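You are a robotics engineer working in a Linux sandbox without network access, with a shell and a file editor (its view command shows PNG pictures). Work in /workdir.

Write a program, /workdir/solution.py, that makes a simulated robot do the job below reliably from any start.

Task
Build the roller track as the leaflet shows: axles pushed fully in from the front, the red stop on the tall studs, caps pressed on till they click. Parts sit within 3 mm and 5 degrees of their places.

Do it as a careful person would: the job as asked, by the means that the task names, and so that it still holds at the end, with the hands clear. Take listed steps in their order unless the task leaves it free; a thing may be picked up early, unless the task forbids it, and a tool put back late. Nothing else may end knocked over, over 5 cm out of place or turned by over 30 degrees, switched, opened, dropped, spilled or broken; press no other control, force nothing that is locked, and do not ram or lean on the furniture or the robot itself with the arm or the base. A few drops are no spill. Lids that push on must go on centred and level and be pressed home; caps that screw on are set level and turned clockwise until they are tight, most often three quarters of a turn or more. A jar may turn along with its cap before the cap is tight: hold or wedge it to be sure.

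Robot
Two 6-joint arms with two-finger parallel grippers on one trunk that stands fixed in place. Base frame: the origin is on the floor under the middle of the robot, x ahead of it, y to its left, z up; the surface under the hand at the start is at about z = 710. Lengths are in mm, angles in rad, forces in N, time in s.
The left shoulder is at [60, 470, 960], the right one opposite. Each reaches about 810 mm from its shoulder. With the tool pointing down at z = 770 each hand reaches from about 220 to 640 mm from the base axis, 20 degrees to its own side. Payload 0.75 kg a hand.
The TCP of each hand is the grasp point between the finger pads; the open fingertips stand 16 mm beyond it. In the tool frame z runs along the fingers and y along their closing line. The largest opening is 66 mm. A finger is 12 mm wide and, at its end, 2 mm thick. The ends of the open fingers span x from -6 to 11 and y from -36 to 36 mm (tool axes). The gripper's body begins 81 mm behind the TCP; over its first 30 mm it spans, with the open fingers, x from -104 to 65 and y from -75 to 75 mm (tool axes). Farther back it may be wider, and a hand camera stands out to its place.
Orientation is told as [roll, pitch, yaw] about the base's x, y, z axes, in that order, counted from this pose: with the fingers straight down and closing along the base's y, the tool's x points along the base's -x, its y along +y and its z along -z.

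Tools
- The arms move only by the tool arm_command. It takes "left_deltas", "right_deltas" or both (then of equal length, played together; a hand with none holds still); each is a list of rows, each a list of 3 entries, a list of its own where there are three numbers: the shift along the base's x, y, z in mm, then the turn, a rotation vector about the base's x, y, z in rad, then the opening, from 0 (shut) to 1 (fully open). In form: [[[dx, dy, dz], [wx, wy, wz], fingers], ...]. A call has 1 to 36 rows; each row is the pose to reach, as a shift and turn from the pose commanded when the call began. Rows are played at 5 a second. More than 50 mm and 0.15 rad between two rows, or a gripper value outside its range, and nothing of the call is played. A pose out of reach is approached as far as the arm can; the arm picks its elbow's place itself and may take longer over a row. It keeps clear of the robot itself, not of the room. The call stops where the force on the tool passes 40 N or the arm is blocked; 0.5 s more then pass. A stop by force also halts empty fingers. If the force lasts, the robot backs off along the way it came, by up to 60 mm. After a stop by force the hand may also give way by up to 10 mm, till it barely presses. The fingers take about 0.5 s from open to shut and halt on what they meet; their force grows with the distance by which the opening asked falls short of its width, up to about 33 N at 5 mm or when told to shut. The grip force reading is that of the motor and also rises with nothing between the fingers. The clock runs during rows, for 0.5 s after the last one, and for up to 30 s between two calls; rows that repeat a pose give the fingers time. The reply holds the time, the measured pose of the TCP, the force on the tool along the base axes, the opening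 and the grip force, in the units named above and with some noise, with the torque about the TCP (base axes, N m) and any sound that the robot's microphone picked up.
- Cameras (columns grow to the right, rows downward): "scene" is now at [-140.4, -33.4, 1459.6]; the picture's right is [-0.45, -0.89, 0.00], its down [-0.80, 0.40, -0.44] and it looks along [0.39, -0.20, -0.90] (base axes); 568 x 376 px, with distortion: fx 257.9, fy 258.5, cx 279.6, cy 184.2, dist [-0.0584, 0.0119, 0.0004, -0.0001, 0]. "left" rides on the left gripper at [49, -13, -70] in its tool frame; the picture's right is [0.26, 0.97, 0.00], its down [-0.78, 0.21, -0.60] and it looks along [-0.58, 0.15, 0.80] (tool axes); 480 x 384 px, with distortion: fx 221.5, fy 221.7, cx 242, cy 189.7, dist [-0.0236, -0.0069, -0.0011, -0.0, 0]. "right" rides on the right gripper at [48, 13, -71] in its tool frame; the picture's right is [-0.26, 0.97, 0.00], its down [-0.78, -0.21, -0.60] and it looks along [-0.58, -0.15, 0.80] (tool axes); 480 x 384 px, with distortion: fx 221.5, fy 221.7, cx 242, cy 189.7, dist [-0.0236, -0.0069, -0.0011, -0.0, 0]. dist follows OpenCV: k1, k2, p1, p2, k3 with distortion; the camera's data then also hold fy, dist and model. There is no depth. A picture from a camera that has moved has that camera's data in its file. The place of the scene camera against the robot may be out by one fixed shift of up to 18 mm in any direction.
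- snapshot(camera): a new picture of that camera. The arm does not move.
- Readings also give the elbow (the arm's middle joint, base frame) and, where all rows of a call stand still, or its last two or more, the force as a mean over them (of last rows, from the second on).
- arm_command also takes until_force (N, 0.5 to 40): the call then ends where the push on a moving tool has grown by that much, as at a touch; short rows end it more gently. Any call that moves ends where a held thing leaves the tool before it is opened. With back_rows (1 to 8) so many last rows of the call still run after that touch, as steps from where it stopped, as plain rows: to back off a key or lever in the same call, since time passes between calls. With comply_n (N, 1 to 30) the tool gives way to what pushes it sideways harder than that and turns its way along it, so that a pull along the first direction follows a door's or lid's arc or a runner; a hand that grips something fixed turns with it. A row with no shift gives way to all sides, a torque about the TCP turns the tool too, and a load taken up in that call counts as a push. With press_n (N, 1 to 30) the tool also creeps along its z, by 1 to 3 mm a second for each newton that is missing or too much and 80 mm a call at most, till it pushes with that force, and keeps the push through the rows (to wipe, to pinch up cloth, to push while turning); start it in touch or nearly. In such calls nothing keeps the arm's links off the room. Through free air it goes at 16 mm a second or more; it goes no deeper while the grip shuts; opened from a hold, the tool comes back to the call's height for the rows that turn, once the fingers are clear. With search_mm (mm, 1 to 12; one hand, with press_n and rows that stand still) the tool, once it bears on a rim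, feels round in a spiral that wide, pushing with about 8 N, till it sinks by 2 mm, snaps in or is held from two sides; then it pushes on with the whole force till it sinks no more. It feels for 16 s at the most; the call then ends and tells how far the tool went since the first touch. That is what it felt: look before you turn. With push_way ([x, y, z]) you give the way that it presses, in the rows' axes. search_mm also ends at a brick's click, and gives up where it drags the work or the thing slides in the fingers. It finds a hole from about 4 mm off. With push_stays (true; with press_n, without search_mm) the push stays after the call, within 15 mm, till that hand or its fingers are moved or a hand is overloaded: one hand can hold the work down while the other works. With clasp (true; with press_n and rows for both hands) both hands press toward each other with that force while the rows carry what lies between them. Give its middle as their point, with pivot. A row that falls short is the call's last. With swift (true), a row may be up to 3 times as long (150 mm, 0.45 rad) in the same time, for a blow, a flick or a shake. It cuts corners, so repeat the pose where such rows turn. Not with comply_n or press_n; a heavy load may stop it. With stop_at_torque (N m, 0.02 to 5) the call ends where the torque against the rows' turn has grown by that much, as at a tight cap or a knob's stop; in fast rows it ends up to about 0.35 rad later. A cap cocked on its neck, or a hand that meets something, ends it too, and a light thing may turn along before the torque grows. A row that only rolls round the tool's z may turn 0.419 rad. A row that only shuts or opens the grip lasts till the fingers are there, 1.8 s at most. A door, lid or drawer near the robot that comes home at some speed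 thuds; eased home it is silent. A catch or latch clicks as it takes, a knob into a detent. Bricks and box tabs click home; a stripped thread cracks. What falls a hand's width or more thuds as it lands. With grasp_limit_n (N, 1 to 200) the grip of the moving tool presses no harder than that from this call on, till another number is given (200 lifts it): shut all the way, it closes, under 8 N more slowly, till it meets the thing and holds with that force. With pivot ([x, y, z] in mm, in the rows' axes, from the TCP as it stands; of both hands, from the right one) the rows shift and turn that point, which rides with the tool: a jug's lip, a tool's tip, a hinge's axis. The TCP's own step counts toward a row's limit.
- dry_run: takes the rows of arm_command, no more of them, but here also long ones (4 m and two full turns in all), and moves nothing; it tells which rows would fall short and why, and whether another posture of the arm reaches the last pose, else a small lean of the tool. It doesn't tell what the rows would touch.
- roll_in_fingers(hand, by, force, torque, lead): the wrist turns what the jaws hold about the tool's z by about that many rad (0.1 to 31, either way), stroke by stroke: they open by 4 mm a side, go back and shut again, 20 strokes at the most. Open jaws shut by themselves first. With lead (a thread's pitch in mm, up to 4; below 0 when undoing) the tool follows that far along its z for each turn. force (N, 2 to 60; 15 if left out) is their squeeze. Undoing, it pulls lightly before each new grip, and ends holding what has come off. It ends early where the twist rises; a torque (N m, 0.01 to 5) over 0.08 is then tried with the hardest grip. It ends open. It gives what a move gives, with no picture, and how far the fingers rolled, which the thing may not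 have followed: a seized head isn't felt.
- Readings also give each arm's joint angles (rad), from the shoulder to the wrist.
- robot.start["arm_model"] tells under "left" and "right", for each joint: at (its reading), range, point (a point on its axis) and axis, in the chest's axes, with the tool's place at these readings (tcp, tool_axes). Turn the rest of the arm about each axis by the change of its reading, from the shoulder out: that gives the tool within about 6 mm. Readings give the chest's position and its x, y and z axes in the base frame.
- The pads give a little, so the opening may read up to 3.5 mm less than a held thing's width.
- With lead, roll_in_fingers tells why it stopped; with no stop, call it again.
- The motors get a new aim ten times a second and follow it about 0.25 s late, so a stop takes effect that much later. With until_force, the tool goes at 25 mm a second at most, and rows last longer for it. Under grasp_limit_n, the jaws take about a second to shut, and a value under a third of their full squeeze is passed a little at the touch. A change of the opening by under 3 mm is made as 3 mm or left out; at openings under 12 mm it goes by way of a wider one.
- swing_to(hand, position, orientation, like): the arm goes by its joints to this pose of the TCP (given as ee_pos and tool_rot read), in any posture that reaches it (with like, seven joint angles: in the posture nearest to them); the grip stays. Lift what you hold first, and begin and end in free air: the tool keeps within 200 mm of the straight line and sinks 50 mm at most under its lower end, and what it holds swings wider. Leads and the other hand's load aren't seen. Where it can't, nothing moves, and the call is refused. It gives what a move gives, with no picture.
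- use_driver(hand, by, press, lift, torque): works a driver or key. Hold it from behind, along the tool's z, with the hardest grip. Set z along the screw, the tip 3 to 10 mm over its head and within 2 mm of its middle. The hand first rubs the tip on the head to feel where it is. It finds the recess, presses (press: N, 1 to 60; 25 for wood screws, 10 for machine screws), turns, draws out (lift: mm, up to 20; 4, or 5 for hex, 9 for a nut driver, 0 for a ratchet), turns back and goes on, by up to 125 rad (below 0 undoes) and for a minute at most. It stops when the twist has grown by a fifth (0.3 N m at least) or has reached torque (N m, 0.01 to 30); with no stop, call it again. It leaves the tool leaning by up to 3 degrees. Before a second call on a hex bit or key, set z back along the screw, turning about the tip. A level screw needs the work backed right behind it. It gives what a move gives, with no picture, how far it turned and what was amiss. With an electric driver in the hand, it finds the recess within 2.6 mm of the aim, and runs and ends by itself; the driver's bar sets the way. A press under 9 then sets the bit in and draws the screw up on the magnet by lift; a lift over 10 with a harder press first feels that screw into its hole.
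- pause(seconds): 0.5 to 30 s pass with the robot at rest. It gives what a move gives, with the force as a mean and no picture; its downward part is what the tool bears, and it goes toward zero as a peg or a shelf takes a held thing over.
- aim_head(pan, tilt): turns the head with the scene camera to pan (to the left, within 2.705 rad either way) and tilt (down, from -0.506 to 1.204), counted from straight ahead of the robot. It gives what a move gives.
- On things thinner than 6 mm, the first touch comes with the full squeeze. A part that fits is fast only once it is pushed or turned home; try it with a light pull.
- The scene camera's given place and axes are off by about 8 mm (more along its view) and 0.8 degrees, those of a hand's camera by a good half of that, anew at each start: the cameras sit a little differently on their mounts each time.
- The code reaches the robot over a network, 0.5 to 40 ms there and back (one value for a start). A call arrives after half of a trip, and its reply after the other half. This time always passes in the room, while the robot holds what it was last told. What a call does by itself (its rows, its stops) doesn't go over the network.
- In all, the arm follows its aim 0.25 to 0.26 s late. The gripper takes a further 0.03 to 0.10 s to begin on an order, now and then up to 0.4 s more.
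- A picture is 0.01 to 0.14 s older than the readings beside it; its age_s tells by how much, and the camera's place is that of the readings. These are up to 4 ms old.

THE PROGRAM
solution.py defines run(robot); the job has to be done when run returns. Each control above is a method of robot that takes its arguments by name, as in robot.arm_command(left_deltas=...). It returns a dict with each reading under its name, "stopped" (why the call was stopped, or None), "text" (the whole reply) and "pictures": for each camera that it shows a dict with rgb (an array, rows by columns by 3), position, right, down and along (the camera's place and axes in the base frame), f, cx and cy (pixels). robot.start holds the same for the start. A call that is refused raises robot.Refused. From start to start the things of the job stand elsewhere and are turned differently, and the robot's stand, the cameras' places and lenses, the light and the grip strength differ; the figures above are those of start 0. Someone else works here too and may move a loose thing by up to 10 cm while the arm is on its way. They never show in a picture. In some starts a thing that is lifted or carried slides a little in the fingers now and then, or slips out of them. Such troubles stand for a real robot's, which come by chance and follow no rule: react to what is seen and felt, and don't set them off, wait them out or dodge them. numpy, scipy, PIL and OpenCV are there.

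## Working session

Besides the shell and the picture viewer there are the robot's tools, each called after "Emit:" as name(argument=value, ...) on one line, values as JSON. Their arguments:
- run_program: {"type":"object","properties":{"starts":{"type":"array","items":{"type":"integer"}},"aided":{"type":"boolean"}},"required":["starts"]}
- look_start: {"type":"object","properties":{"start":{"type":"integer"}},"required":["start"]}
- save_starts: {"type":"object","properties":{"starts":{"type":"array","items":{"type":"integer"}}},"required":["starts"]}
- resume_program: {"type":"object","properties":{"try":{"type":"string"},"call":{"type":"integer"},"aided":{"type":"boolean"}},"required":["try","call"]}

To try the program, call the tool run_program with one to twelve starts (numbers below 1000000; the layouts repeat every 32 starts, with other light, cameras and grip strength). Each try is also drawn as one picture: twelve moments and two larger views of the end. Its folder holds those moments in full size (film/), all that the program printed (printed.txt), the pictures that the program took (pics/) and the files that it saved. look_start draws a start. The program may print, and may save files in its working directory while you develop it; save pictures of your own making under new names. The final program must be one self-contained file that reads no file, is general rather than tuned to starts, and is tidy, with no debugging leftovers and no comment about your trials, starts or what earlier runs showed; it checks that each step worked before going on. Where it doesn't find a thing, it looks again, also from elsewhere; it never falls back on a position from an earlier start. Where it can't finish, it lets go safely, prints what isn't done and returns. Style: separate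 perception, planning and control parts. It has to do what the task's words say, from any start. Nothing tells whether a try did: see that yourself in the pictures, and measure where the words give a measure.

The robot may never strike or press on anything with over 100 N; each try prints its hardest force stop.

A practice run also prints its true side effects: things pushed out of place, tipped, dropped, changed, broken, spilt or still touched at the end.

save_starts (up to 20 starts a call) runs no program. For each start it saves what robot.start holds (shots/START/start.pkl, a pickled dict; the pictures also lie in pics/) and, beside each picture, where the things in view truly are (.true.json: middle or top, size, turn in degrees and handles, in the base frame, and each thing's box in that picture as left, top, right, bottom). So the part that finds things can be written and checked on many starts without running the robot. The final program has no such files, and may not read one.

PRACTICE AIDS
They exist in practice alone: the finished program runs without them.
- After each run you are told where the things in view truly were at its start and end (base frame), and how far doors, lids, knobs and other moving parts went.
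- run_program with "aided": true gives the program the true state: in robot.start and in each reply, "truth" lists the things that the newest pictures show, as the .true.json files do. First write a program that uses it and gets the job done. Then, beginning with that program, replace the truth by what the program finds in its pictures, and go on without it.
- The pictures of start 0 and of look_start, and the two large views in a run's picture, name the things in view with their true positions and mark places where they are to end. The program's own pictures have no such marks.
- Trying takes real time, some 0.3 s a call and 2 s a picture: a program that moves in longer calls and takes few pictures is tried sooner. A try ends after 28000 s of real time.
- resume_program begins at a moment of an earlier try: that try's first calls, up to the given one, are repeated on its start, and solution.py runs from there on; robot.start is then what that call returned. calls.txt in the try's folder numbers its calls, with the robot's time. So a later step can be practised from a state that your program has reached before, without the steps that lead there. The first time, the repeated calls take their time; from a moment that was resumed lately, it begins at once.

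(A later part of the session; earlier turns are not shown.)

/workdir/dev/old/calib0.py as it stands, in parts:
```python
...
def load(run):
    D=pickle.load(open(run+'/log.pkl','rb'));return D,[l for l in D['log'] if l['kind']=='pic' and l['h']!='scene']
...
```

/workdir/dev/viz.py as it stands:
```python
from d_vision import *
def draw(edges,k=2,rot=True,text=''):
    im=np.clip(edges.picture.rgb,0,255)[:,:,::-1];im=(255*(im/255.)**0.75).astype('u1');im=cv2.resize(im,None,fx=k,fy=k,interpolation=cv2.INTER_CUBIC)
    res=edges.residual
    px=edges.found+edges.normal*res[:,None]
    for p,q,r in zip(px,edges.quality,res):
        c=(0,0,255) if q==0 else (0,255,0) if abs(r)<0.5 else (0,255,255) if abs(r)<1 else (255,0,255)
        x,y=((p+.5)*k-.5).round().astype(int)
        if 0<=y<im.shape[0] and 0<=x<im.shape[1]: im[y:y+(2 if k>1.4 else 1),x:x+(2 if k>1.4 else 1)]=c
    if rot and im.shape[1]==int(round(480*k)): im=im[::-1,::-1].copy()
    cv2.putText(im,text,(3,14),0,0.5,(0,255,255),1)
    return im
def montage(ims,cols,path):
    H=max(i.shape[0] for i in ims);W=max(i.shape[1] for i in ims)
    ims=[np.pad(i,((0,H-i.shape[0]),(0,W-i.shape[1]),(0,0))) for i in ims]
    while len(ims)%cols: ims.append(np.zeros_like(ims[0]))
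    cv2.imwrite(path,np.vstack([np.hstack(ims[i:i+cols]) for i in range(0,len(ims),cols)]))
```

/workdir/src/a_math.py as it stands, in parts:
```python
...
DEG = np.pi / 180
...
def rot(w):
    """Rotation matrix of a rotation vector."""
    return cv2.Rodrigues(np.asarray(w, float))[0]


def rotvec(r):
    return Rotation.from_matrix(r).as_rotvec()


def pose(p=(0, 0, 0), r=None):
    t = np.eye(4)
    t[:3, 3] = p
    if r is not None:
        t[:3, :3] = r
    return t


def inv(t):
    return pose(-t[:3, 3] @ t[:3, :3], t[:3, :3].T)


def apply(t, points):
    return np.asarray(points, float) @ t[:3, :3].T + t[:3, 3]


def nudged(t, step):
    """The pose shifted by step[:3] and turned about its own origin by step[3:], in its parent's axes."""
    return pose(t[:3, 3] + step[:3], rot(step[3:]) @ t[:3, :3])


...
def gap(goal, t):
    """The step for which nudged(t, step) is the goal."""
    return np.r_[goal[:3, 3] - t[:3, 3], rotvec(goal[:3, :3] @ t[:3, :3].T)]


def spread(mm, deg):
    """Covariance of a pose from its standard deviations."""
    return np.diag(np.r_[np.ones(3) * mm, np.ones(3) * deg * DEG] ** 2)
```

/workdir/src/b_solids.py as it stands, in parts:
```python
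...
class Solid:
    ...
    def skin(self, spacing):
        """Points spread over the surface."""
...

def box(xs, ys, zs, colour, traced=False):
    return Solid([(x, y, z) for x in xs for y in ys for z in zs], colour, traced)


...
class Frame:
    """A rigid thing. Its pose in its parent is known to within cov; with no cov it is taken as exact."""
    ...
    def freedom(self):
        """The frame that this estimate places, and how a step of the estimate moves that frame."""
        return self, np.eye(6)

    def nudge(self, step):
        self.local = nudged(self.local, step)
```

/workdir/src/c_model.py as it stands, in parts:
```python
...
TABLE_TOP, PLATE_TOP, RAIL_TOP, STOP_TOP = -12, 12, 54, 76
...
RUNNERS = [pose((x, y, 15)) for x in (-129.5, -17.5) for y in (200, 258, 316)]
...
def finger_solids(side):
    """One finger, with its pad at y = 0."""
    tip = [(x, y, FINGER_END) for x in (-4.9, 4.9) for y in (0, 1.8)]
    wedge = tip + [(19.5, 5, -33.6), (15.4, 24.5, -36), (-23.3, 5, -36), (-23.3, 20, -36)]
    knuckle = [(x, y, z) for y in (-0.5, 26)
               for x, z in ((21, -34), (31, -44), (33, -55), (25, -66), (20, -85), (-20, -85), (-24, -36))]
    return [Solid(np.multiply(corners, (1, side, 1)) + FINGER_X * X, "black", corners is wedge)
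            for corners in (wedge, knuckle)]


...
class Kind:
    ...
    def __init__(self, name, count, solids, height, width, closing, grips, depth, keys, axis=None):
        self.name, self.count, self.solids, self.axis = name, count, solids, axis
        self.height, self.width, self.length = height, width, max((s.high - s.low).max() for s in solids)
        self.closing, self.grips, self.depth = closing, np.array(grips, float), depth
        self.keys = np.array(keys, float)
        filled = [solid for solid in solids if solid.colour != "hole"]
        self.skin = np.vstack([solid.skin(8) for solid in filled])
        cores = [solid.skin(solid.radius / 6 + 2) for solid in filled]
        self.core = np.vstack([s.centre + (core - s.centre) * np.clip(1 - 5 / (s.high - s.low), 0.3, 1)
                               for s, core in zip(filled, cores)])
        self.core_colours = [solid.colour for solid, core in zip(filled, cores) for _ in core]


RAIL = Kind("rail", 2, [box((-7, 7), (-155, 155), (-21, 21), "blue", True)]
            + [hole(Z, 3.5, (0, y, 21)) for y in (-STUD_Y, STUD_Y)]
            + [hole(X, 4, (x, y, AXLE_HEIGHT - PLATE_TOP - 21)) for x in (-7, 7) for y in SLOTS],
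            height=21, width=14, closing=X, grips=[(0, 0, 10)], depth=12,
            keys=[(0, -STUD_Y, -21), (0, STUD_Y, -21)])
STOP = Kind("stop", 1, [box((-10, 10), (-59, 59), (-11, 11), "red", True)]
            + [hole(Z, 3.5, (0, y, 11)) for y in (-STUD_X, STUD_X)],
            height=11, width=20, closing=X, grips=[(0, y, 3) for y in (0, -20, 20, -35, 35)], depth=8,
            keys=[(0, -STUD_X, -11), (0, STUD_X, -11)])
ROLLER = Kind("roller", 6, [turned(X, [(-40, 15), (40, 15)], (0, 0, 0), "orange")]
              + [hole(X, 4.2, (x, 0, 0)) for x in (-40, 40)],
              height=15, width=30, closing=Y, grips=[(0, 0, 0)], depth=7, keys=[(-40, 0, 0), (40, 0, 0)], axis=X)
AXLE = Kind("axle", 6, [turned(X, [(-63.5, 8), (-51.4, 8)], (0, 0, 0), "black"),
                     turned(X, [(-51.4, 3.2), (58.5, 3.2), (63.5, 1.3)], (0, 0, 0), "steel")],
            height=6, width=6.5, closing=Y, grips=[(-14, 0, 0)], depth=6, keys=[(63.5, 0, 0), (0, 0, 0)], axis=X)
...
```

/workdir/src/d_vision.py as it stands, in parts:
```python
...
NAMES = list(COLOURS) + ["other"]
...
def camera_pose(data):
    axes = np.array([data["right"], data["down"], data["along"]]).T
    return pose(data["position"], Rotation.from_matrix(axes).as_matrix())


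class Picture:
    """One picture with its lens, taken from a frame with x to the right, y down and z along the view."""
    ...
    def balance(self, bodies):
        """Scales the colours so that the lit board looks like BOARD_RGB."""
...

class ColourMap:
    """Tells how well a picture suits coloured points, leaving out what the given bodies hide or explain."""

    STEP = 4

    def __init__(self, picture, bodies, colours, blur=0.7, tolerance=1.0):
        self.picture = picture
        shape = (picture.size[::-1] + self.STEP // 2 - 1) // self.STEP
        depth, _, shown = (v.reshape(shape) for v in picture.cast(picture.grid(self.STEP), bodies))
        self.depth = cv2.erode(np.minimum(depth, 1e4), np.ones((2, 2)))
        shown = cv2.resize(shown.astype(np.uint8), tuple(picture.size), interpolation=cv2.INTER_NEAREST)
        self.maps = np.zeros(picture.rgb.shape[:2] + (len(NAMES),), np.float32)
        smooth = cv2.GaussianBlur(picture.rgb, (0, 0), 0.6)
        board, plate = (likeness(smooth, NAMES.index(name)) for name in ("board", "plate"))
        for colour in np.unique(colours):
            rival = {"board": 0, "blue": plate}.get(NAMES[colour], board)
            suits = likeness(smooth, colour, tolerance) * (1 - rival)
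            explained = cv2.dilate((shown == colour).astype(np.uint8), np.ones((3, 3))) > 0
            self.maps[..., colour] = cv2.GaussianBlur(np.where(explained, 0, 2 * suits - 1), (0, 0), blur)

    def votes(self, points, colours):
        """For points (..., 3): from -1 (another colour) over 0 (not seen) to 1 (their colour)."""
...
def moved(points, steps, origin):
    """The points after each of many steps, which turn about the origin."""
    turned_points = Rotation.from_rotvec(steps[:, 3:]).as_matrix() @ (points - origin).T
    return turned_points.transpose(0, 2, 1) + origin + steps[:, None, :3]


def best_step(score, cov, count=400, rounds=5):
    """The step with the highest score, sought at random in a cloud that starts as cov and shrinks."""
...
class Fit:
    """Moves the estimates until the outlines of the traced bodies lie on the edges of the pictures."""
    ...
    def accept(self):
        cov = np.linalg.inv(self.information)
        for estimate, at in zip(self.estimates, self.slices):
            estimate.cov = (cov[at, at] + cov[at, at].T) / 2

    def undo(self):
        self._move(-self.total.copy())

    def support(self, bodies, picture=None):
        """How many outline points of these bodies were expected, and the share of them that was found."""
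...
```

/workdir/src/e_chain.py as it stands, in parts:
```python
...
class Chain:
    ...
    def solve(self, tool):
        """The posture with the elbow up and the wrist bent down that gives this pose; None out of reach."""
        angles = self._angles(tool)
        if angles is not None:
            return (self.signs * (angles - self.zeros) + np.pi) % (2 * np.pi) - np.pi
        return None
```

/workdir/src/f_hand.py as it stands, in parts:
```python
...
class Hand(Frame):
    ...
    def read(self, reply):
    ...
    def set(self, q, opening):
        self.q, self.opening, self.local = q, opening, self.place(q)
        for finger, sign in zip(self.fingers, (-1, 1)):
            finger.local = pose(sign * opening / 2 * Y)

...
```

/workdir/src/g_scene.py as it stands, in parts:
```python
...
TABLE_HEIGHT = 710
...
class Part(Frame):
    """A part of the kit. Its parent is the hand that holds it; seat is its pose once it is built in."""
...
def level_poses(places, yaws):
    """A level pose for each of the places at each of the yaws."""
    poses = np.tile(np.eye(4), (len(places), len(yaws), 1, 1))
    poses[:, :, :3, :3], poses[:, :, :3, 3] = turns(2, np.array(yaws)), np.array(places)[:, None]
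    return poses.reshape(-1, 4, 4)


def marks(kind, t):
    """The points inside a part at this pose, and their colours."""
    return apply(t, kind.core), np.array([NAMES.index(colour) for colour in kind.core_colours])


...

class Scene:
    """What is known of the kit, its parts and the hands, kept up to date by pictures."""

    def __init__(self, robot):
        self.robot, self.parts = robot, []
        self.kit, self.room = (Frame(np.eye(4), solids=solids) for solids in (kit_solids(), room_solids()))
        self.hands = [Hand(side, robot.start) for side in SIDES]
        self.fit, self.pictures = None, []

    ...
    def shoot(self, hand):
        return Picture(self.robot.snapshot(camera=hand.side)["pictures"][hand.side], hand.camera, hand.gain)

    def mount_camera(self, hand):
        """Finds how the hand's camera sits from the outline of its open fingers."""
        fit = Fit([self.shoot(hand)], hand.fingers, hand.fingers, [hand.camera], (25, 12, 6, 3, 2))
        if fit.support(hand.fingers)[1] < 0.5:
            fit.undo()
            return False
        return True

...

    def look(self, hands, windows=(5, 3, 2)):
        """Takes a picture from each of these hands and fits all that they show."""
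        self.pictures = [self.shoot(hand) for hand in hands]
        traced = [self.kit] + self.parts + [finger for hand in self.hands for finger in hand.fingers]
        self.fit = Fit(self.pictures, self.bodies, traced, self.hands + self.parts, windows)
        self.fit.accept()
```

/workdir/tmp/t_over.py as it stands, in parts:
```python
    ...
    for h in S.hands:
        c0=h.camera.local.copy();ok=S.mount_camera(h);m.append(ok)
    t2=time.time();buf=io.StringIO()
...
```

```bash
cd /workdir; cat > tmp/t_mount.py <<'E'
import sys,pickle,time,json,io,contextlib;sys.path[:0]=['/workdir/src','/workdir/dev']
from g_scene import *
import viz
np.set_printoptions(precision=1,suppress=True,linewidth=200)
class Fake:
    def __init__(s,n): s.start=pickle.load(open(f'/workdir/shots/{n}/start.pkl','rb'))
    def snapshot(s,camera): return s.start
ims=[];A=[]
for n in range(32):
    r=Fake(n);S=Scene(r)
    for h in S.hands:
        c0=h.camera.local.copy()
        fit = Fit([S.shoot(h)], h.fingers, h.fingers, [h.camera], (25, 12, 6, 3, 2))
        e,s=fit.support(h.fingers);g=gap(h.camera.local,c0)*[1,1,1,57,57,57];A.append(np.r_[s,g])
        if s<0.62: print(n,h.side,e,round(s,2),g);ims.append(viz.draw(fit.edges[0],1,text='%d %s'%(n,h.side)))
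A=np.array(A);print(np.sort(A[:,0]*100).round());print(A.mean(0),A.std(0))
viz.montage(ims[:12],4,'tmp/m.png')
E
python tmp/t_mount.py
```

```text
1 left 115 0.57 [-3.2  5.6  5.4  0.2  0.1 -0.4]
2 left 100 0.45 [-1.   2.8  2.  -0.1  0.1  0. ]
5 left 111 0.6 [-2.3  0.2  2.6  0.2 -0.2 -0.1]
6 left 118 0.57 [-0.2 -3.6  5.9 -0.1  0.  -0.1]
8 right 110 0.44 [-4.2  1.6  0.5  0.1 -0.3  0.9]
9 left 87 0.24 [ -1.2  -2.1 -13.1   0.2  -0.   -0.2]
12 left 97 0.61 [-3.2  0.5 -6.3  0.2 -0.  -0.3]
14 right 69 0.41 [  3.3   1.8 -25.7   0.1  -0.3   0.2]
20 left 106 0.58 [ 5.9 -4.6 -6.1 -0.1 -0.2 -0.3]
20 right 104 0.61 [ 2.6  3.2 -2.8 -0.3  0.   0.2]
25 right 118 0.58 [ 2.2  0.1  0.6  0.1 -0.2 -0.1]
27 left 125 0.55 [ 3.1  3.4  3.3 -0.1 -0.3 -0.2]
31 left 100 0.39 [-4.7 -1.9 -1.4  0.1 -0.4 -1. ]
[24. 39. 41. 44. 45. 55. 57. 57. 58. 58. 60. 61. 61. 64. 66. 69. 70. 71. 72. 74. 75. 77. 77. 78. 78. 78. 79. 79. 80. 80. 80. 82. 83. 83. 84. 85. 85. 85. 85. 86. 86. 86. 87. 88. 88. 88. 88. 89. 89.
 89. 90. 90. 90. 91. 91. 92. 93. 93. 94. 94. 95. 96. 99. 99.]
[ 0.8  0.   0.6 -0.7 -0.  -0.1 -0.1] [0.2 3.2 3.1 5.7 0.2 0.2 0.3]
```

View /workdir/tmp/m.png

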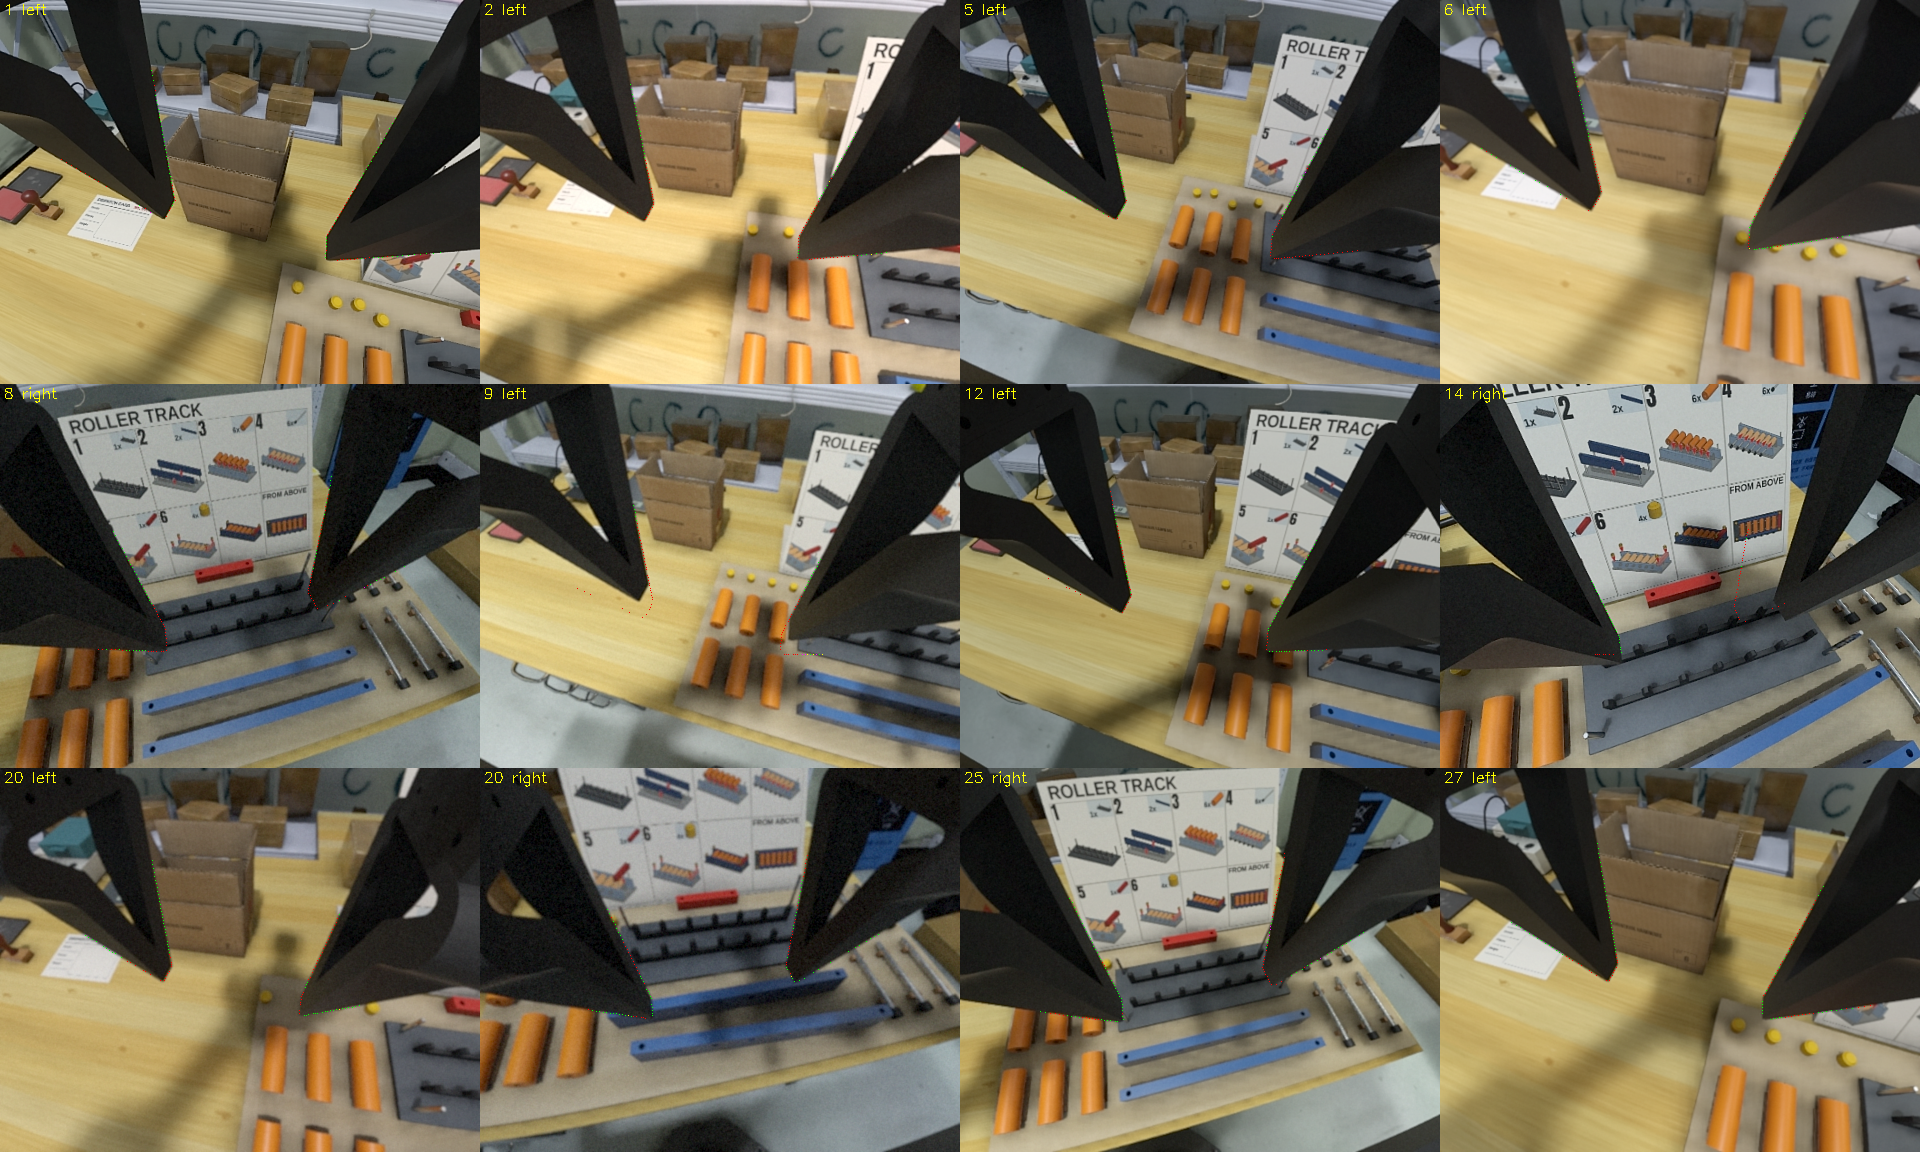

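```bash
cd /workdir; python - <<'E'
s=open('src/d_vision.py').read()
s=s.replace('''    "hole":''','''    "finger": ((0.08, -0.1, 3.3), (0.18, 0.2, 0.35)),
    "hole":''')
open('src/d_vision.py','w').write(s)
s=open('src/c_model.py').read()
s=s.replace('FINGER_X * X, "black"','FINGER_X * X, "finger"')
open('src/c_model.py','w').write(s)
E
sed -i 's/s<0.62/s<0.8/' tmp/t_mount.py; python tmp/t_mount.py
```

```text
8 right 107 0.71 [-4.4  1.8  0.3  0.2 -0.1  0.9]
14 right 68 0.51 [ -0.4   3.2 -17.4   0.1  -0.4   0.3]
22 right 100 0.77 [-3.2 -0.5 -2.5  0.6 -0.3  0.2]
24 right 124 0.8 [ 4.4 -3.7 -0.3  0.   0.2  0.2]
28 right 104 0.79 [-1.5  5.6  7.5 -0.2  0.  -0.1]
29 right 116 0.78 [ 2.  -1.7  0.5  0.3 -0.3 -0.5]
[ 51.  71.  77.  78.  79.  80.  81.  81.  81.  82.  82.  82.  85.  86.  86.  87.  87.  87.  88.  88.  88.  89.  90.  91.  91.  91.  92.  92.  92.  93.  93.  93.  93.  93.  93.  94.  94.  94.  94.
  94.  94.  95.  95.  95.  96.  96.  96.  96.  96.  97.  98.  98.  98.  98.  98.  98.  99.  99.  99. 100. 100. 100. 100. 100.]
[ 0.9 -0.   0.6 -0.4 -0.  -0.1 -0.1] [0.1 3.2 3.1 4.9 0.2 0.2 0.4]
```

View /workdir/tmp/m.png

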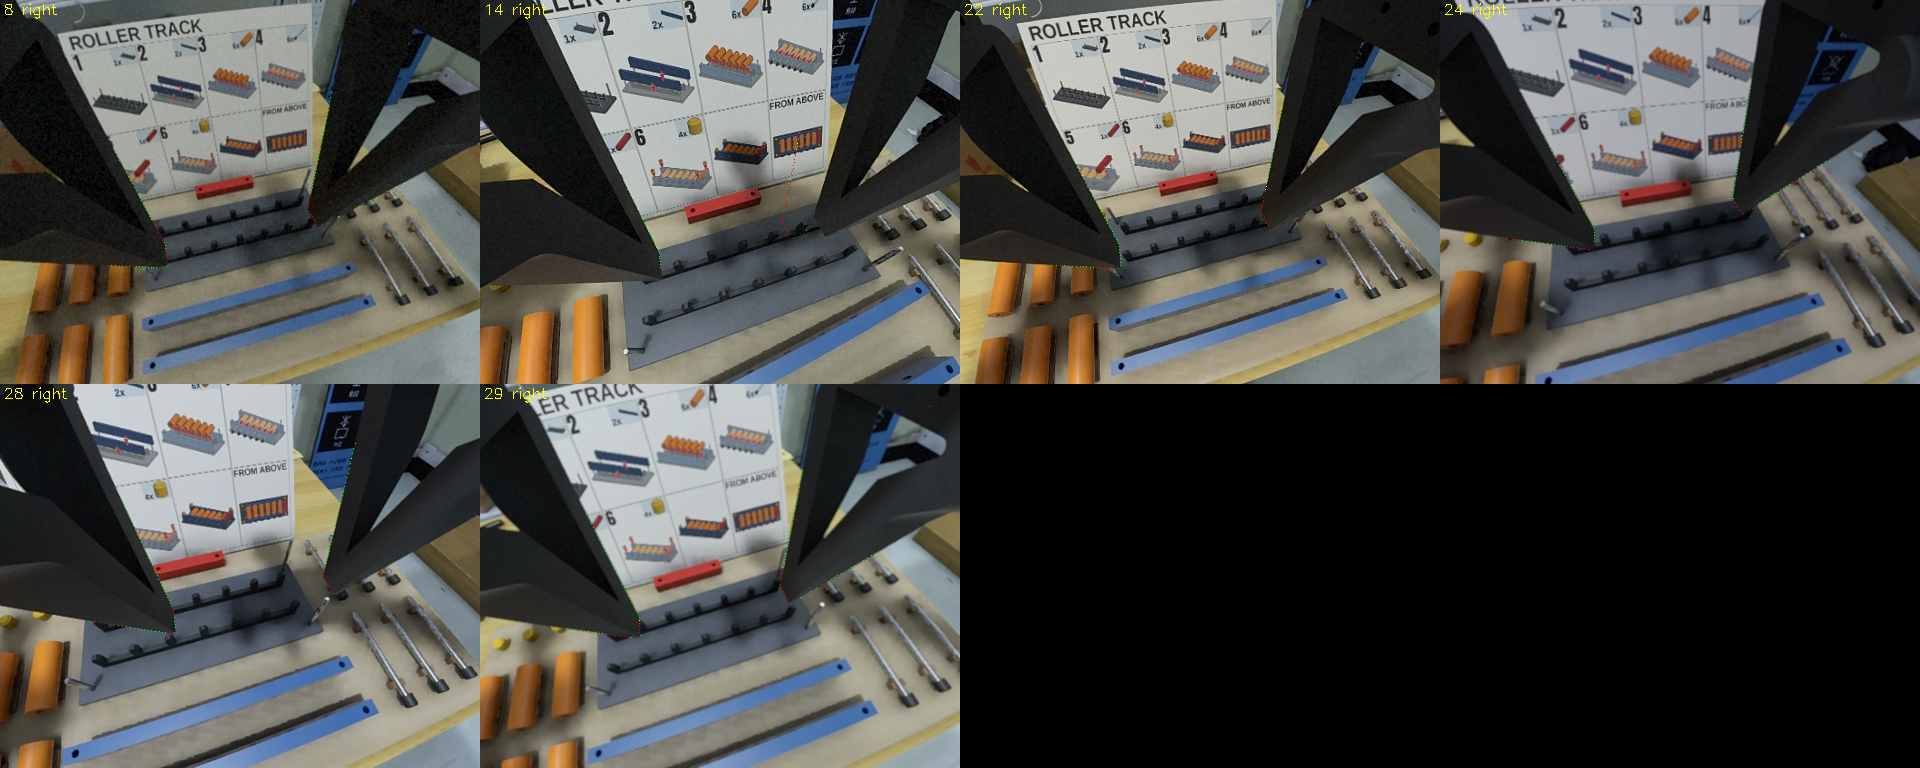

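```bash
cd /workdir; python - <<'E'
s=open('src/c_model.py').read()
a=s.index("        cores = [solid.skin");b=s.index("RAIL = Kind")
s=s[:a].rstrip()+"\n\n\n"+s[b:]
open('src/c_model.py','w').write(s)
s=open('src/d_vision.py').read()
s=s.replace('rival = {"board": 0, "blue": plate}','rival = {"board": 0, "blue": plate / 2}')
s=s.replace('''class ColourMap:
    """Tells how well a picture suits coloured points''','''class Marks:
    """Points that should show a colour or, with a weight below zero, should not."""

    def __init__(self, *groups):
        """Each group is (points, name of the colour, weight of the whole group)."""
        self.points = np.vstack([points for points, _, _ in groups])
        self.colours = np.concatenate([[NAMES.index(name)] * len(points) for points, name, _ in groups])
        self.weights = np.concatenate([[weight / len(points)] * len(points) for points, _, weight in groups])

    def score(self, maps, clouds):
        return sum(colour_map.votes(clouds, self.colours) @ self.weights for colour_map in maps)

    def best_pose(self, maps, poses, cov):
        """Of the poses, the one that suits the maps best, bettered by a step within cov; and its score."""
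        scores = [self.score(maps, self.points @ t[:, :3, :3].transpose(0, 2, 1) + t[:, None, :3, 3])
                  for t in np.array_split(poses, len(poses) * len(self.points) // 200000 + 1)]
        t = poses[np.concatenate(scores).argmax()]
        step, best = best_step(lambda steps: self.score(maps, moved(apply(t, self.points), steps, t[:3, 3])), cov)
        return nudged(t, step), best


class ColourMap:
    """Tells how well a picture suits coloured points''')
open('src/d_vision.py','w').write(s)
s=open('src/b_solids.py').read()
s=s.replace('''

def box(xs''','''
    def shell(self, outward):
        """Some dozens of points about so far outside the surface."""
        scale = np.maximum(1 + 2 * outward / (self.high - self.low), 0.3)
        return self.centre + (self.skin(self.radius / 8 + 4) - self.centre) * scale


def box(xs''',1)
open('src/b_solids.py','w').write(s)
s=open('src/g_scene.py').read()
a=s.index("def marks(kind");b=s.index("class Scene:")
s=s[:a]+'''def part_marks(kind):
    """The colours of a part inside its outline, and not just outside it."""
    filled = [solid for solid in kind.solids if solid.colour != "hole"]
    return Marks(*((solid.shell(outward), solid.colour, weight / len(filled))
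                   for solid in filled for outward, weight in ((-2.5, 1), (5, -0.5))))


def kit_marks(placed):
    """The colours of the board, of the base plate and of the parts placed as (kind, pose)."""
    plate = np.array([(x, y, PLATE_TOP) for x in (-54, -40, 0, 54) for y in np.linspace(-152, 152, 12)])
    groups = [(plate, "plate", 0.25)]
    groups += [(apply(t, kind.solids[0].shell(-3)[::2]), kind.solids[0].colour, kind.length / 2000)
               for kind, t in placed]
    board = np.array([(x, y, 0) for x in np.linspace(-195, 110, 9) for y in np.linspace(-340, 340, 19)])
    taken = cKDTree(np.vstack([points[:, :2] for points, _, _ in groups]))
    return Marks(*groups, (board[taken.query(board[:, :2])[0] > 22], "board", 0.4))


'''+s[b:]
a=s.index("    def mount_camera");b=s.index("    def look(self")
s=s[:a]+'''    def mount_camera(self, hand, pictures):
        """Finds how the hand's camera sits from the outline of its open fingers."""
        def fitted(step):
            return Fit(pictures, hand.fingers, hand.fingers, [hand.camera], (20, 10, 5, 3, 2), {hand.camera: step})

        def share(step):
            fit = fitted(step)
            fit.undo()
            return fit.support(hand.fingers)[1]

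        return fitted(max(np.vstack([np.eye(6)[:3], -np.eye(6)[:3]]) * 6, key=share)).support(hand.fingers)[1] > 0.6

    def overview(self):
        """Seeks the kit in a picture from the head; if it is there, notes where it and its big parts are."""
        data = self.robot.snapshot(camera="scene")["pictures"]["scene"]
        eye = Frame(camera_pose(data), spread((20, 20, 15), (0.8, 0.8, 2)))
        picture, marks = Picture(data, eye), kit_marks([(ROLLER, runner) for runner in RUNNERS])
        places = [(x, y, TABLE_HEIGHT - TABLE_TOP) for x in range(300, 700, 16) for y in range(-500, 500, 16)]
        kit, _ = marks.best_pose([ColourMap(picture, [], marks.colours, 1.5, 1.8)],
                                 level_poses(places, np.arange(-42, 43, 6) * DEG), spread(10, (0.5, 0.5, 3)))
        eye.local, self.parts = inv(kit) @ eye.local, []
        picture.balance([self.kit])
        self.fit = Fit([picture], [self.kit, self.room], [self.kit], [eye], (5, 3, 2))
        if self.fit.support([self.kit])[1] < 0.4:
            return False
        kit = camera_pose(data) @ inv(eye.local)
        kit = pose(np.r_[kit[:2, 3], TABLE_HEIGHT - TABLE_TOP], rot(rotvec(kit[:3, :3]) * Z))
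        for hand in self.hands:
            hand.base = inv(kit)
            hand.set(hand.q, hand.opening)
        self.take_stock((ROLLER, RAIL, STOP), [picture])
        return len(self.parts) >= 4

    def missing(self, kind):
        return kind.count - sum(part.kind is kind for part in self.parts)

    def seek(self, kind, pictures):
        """The best match by colour for a part that lies where no known body does; None if there is none."""
        marks = part_marks(kind)
        maps, places = [ColourMap(picture, self.bodies, marks.colours) for picture in pictures], [np.zeros((0, 3))]
        for colour_map in maps:
            pixels = np.argwhere(colour_map.maps[..., marks.colours[0]] > 0.2)[:, ::-1]
            eye, rays = colour_map.picture.eye, colour_map.picture.rays(pixels)
            rays = rays[rays[:, 2] < -0.1]
            places.append(eye + rays * (kind.height - eye[2]) / rays[:, 2:])
        places = np.vstack(places)
        places = places[(np.abs(places[:, :2] - (-60, 0)) < (190, 400)).all(1)]
        if not len(places):
            return None
        places = places[np.unique(places[:, :2] // (kind.width / 3 + 1), axis=0, return_index=True)[1]]
        yaws = np.arange(-np.pi / 2, np.pi * (1.5 if kind is AXLE else 0.5), kind.width / kind.length)
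        poses = level_poses(places[::len(places) // 400 + 1], yaws) @ pose(-kind.solids[0].centre * (1, 1, 0))
        t, score = marks.best_pose(maps, poses, spread((4, 4, 0.5), (0.5, 0.5, 2)))
        print(kind.name, gap(t, np.eye(4)).round(2), round(score, 2))
        return Part(kind, t) if score > 0.2 else None

    def take_stock(self, kinds, pictures):
        """Adds the parts of these kinds that are missing so far, where colours and outlines show them."""
        known = len(self.parts)
        for kind in kinds:
            while self.missing(kind) and (part := self.seek(kind, pictures)):
                self.parts.append(part)
        new = self.parts[known:]
        if new:
            fit = Fit(pictures, self.bodies, new, new, (4, 3, 2))
            fit.accept()
            for part in new:
                part.cov = part.cov + spread((2, 2, 0.5), (0.5, 0.5, 1))
                expected, share = fit.support([part])
                print(part.kind.name, expected, round(share, 2))
                if expected < 5 or share < 0.4:
                    self.parts.remove(part)

    def register(self, hand):
        """Finds a hand's pose, however roughly it is known, from the colours in its picture."""
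        picture, marks = self.shoot(hand), kit_marks([(part.kind, part.world) for part in self.parts])
        maps, derivative = [ColourMap(picture, hand.fingers, marks.colours, 3, 1.8)], hand.freedom()[1]
        cov = derivative @ hand.cov @ derivative.T
        step, _ = best_step(lambda steps: marks.score(maps, moved(marks.points, -steps, hand.local[:3, 3])),
                            cov, 1500, 7)
        step = hand.cov @ derivative.T @ np.linalg.solve(cov, step)
        hand.nudge(step)
        picture.balance(self.bodies)
        hand.nudge(-step)
        self.fit = Fit([picture], self.bodies, [self.kit] + self.parts, [hand] + self.parts, (9, 6, 4, 3, 2),
                       {hand: step})
        if self.fit.support([self.kit] + self.parts)[1] < 0.45:
            self.fit.undo()
            return False
        self.fit.accept()
        hand.gain = picture.gain
        return True

'''+s[b:]
open('src/g_scene.py','w').write(s)
E
sed -i 's/ok=S.mount_camera(h)/ok=S.mount_camera(h,[S.shoot(h)])/' tmp/t_over.py; python tmp/t_over.py $(seq 0 31) 2>&1 | grep -v '^roller\|^$'
```

```text
0 True 400 0.90 [-6.2 -0.8  0. ] 1.0 9 4.6 [np.True_, np.True_] [4.1 2.4 1.  4.9 2.3 4.6 3.5 2.9 3.2]
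1 True 419 0.68 [ 4.7 -2.8  0. ] 0.6 9 4.8 [np.True_, np.True_] [4.9 1.4 4.1 1.6 1.5 2.2 2.6 1.3 2.6]
2 True 484 0.63 [11.3  6.7  0. ] 1.0 9 4.8 [np.True_, np.True_] [3.3 4.3 2.9 1.5 1.9 1.6 2.3 1.7 2.5]
3 True 350 0.78 [ 4.9 16.7  0. ] 0.3 9 4.8 [np.True_, np.True_] [3.9 2.7 3.6 0.5 0.8 1.7 2.8 3.  3.1]
4 True 473 0.85 [ 6.8 -0.8  0. ] -0.5 9 4.5 [np.True_, np.True_] [3.2 5.6 2.2 1.6 2.5 4.2 4.  3.8 3.1]
5 True 381 0.75 [0.9 5.9 0. ] 0.4 9 4.6 [np.True_, np.True_] [2.1 2.5 2.  1.5 2.  2.3 2.6 3.6 1.9]
6 True 406 0.71 [3.9 2.4 0. ] 0.2 8 4.7 [np.True_, np.True_] [2.8 4.2 2.7 1.3 1.7 2.8 1.2 2.5]
rail [-182.   -28.7   21.2   -0.    -0.    -0. ] 0.81
rail [-108.    -4.1   19.3   -0.    -0.    -0. ] 0.63
rail 89 1.0
rail 55 0.98
7 True 390 0.83 [ 8.6 -0.5  0. ] 0.9 9 4.4 [np.True_, np.True_] [3.7 3.  2.4 3.  2.4 3.6 2.6 1.1 2.8]
8 True 438 0.86 [-1.9 -3.3  0. ] 0.8 9 4.3 [np.True_, np.True_] [4.2 6.  4.4 3.4 1.7 2.  5.8 3.7 4.4]
9 True 395 0.77 [-14.7  14.2   0. ] 0.0 8 4.7 [np.True_, np.True_] [1.9 2.6 2.2 2.8 1.6 0.3 3.3 1. ]
rail [-154.2   -1.6   18.7   -0.    -0.    -0. ] 0.68
rail [-112.4   -1.6   20.5   -0.    -0.    -0. ] 0.51
stop [89.2 40.2 13.3 -0.  -0.  -0.1] 0.06
rail 35 0.4
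rail 47 0.91
10 True 413 0.75 [-1.4  2.2  0. ] 0.4 8 4.8 [np.True_, np.True_] [3.6 3.2 4.9 4.2 2.3 3.  3.1 2.2]
rail [-160.1   -2.2   19.6   -0.    -0.     0. ] 0.72
rail [-111.8   -8.3   20.8   -0.    -0.    -0. ] 0.6
rail 70 0.66
rail 80 0.64
11 True 434 0.75 [14.4 -9.7  0. ] 0.8 9 4.8 [np.True_, np.True_] [4.7 5.4 4.6 4.4 4.7 2.7 4.1 3.4 2.8]
12 True 341 0.77 [-3.2 -1.1  0. ] 1.1 7 4.6 [np.True_, np.True_] [4.3 4.  1.8 1.4 3.9 3.1 3.5]
rail [-107.7   -5.4   18.1    0.    -0.     0. ] 0.66
rail [-157.1   -4.5   20.3   -0.    -0.     0. ] 0.61
stop [105.4   4.5  11.8  -0.   -0.   -0.1] 0.7
rail 53 0.68
rail 66 0.55
stop 23 0.91
13 True 417 0.86 [6.2 6.6 0. ] 1.5 8 4.6 [np.True_, np.True_] [1.2 3.5 1.8 4.4 5.2 5.3 5.1 3.6]
rail [-159.7   -5.7   21.6    0.    -0.     0. ] 0.72
rail [-111.7   -3.8   19.1    0.    -0.     0. ] 0.59
stop [110.2  42.6  12.7  -0.   -0.   -0.2] 0.08
rail 65 0.62
rail 50 0.92
14 True 387 0.64 [-4.7  2.7  0. ] 1.2 9 4.5 [np.True_, np.False_] [2.7 3.2 2.  3.7 3.6 3.6 3.4 2.2 3.3]
15 True 447 0.82 [-5.3 -0.4  0. ] 0.1 9 4.8 [np.True_, np.True_] [ 3.9  3.1  4.   3.7  3.7  4.3  4.4  4.  35.7]
rail [-160.3   -2.6   20.7    0.    -0.     0. ] 0.77
rail [-111.5   -0.8   20.8    0.    -0.     0. ] 0.63
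stop [107.1 -36.7  12.5  -0.   -0.   -0. ] 0.44
rail 95 0.94
rail 82 0.61
stop 25 0.68
16 True 408 0.85 [  6.6 -10.2   0. ] 0.3 9 4.7 [np.True_, np.True_] [1.9 1.3 4.4 1.  1.9 1.3 1.8 3.2 3.1]
17 True 433 0.73 [-7.3  8.2  0. ] -0.8 9 4.6 [np.True_, np.True_] [2.4 1.8 4.9 3.6 2.7 2.  3.7 1.5 3.6]
18 True 359 0.92 [6.  3.2 0. ] 1.0 9 4.6 [np.True_, np.True_] [4.3 3.7 3.  1.8 4.  2.1 2.2 4.1 2. ]
19 True 441 0.77 [16.2 -8.4  0. ] -0.2 9 4.7 [np.True_, np.True_] [ 3.4  2.2  2.5  2.1  1.6  3.2  4.4  4.7 23.1]
rail [-198.6   82.7   18.8   -0.     0.     0. ] 0.82
rail [-162.2    2.8   21.9    0.    -0.     0. ] 0.61
stop [ 97.6 -23.2  10.6  -0.   -0.   -0.4] 0.45
rail 48 0.88
rail 59 0.92
stop 19 0.84
20 True 420 0.66 [ 22.4 -17.8   0. ] 0.9 8 4.8 [np.True_, np.True_] [4.1 2.5 2.9 2.4 4.1 4.3 5.3 3.7]
rail [-167.2  -28.4   20.5   -0.    -0.    -0.1] 0.71
rail [-114.1   -0.4   20.6    0.    -0.    -0. ] 0.49
stop [121.6 -55.1  11.1   0.    0.   -0.7] 0.08
rail 93 0.89
rail 89 0.73
21 True 380 0.80 [2.9 7.5 0. ] -0.9 8 4.3 [np.True_, np.True_] [3.  2.8 5.2 2.  6.3 4.1 4.9 4.6]
rail [-199.4  214.6   20.8   -0.    -0.    -0. ] 0.77
rail [-162.5   -4.3   20.1    0.    -0.     0. ] 0.66
stop [107.8  -1.7  11.1   0.    0.   -0. ] 0.71
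rail 57 0.84
rail 52 0.94
stop 23 1.0
22 True 365 0.77 [ 13.6 -10.3   0. ] 0.3 8 4.5 [np.True_, np.True_] [3.1 1.2 2.1 3.9 1.1 2.9 1.4 3.9]
rail [-157.8   -2.6   22.    -0.    -0.    -0. ] 0.72
rail [-107.     0.1   20.6    0.1   -0.     0.1] 0.69
stop [107.5 -56.3  12.1  -0.    0.    1.4] 0.09
rail 75 0.95
rail 56 0.59
23 True 457 0.67 [-0.4 22.7  0. ] 0.6 9 4.6 [np.True_, np.True_] [5.1 2.2 2.1 4.  4.4 2.3 3.7 4.6 3.2]
24 True 409 0.82 [-0.1  3.5  0. ] 0.2 9 4.5 [np.True_, np.True_] [5.1 5.2 4.8 3.2 2.4 3.3 4.1 6.3 2.6]
25 True 359 0.80 [ 6.2 -1.1  0. ] -0.1 9 4.5 [np.True_, np.True_] [2.7 3.3 3.2 2.2 2.4 2.4 2.1 1.9 2.4]
26 True 366 0.84 [-0.  -0.8  0. ] 1.5 8 4.5 [np.True_, np.True_] [4.1 1.6 3.3 2.2 3.8 3.9 1.7 1.9]
rail [-157.5   -3.5   20.3    0.    -0.     0. ] 0.73
rail [-110.2   -2.2   19.4    0.    -0.    -0. ] 0.58
stop [109.6   7.9  11.6   0.    0.   -0.1] 0.16
rail 73 0.79
rail 62 0.63
27 True 428 0.71 [14.5 10.8  0. ] 0.5 9 4.4 [np.False_, np.True_] [3.4 3.4 2.8 2.5 2.8 1.7 2.8 1.5 2.5]
28 True 464 0.82 [ 0.4 13.6  0. ] 0.8 9 4.2 [np.True_, np.True_] [2.7 3.  2.9 2.4 0.9 1.6 2.7 2.5 1.3]
29 True 389 0.92 [ 4.  -2.8  0. ] 0.5 9 4.6 [np.True_, np.True_] [4.5 3.3 4.1 1.9 2.3 4.1 2.9 3.  2.8]
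30 True 449 0.78 [-4.7 -2.5  0. ] 0.8 9 4.3 [np.True_, np.True_] [4.3 2.2 1.5 2.  2.5 3.5 1.6 1.  3.2]
31 True 393 0.81 [11.2  4.6  0. ] 0.3 9 4.4 [np.True_, np.True_] [3.7 3.3 1.8 3.5 2.9 3.3 3.  3.7 1.8]
```

```bash
cd /workdir; cat > tmp/t_mount.py <<'E'
import sys,pickle,time,json,io,contextlib;sys.path[:0]=['/workdir/src','/workdir/dev']
from g_scene import *
import viz
np.set_printoptions(precision=1,suppress=True,linewidth=200)
class Fake:
    def __init__(s,n): s.start=pickle.load(open(f'/workdir/shots/{n}/start.pkl','rb'))
    def snapshot(s,camera): return s.start
ims=[];A=[]
for n,k in((14,1),(27,0)):
    r=Fake(n);S=Scene(r);h=S.hands[k];c0=h.camera.local.copy()
    for step in np.vstack([np.eye(6)[:3], -np.eye(6)[:3]]) * 6:
        h.camera.local=c0
        fit = Fit([S.shoot(h)], h.fingers, h.fingers, [h.camera], (20, 10, 5, 3, 2),{h.camera:step})
        e,s=fit.support(h.fingers);g=gap(h.camera.local,c0)*[1,1,1,57,57,57];A.append(np.r_[s,g])
        print(n,h.side,e,round(s,2),g);ims.append(viz.draw(fit.edges[0],1,text='%d %s'%(n,h.side)))
viz.montage(ims[:12],4,'tmp/m.png')
E
python tmp/t_mount.py
```

```text
14 right 74 0.39 [  5.7   1.  -23.1   0.1  -0.2   0.1]
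14 right 80 0.41 [ -2.3   3.7 -12.3   0.2  -0.3   0. ]
14 right 117 0.32 [ 3.2  2.3  0.3  0.1 -0.4  0.3]
14 right 73 0.47 [ -2.6   3.7 -14.3   0.1  -0.3   0. ]
14 right 122 0.04 [ 4.2 -7.7 -0.9  0.1  0.   0.1]
14 right 75 0.49 [ -0.5   3.2 -17.8   0.2  -0.3   0.3]
27 left 126 0.99 [ 3.1  3.5  3.5 -0.1 -0.3 -0.2]
27 left 126 0.99 [ 3.1  3.5  3.5 -0.1 -0.3 -0.2]
27 left 126 0.99 [ 3.1  3.5  3.5 -0.1 -0.3 -0.2]
27 left 124 0.99 [ 3.1  3.5  3.5 -0.1 -0.3 -0.2]
27 left 109 0.31 [ 2.3  3.9  2.9 -0.2  0.3  0. ]
27 left 126 0.99 [ 3.1  3.5  3.5 -0.1 -0.3 -0.2]
```

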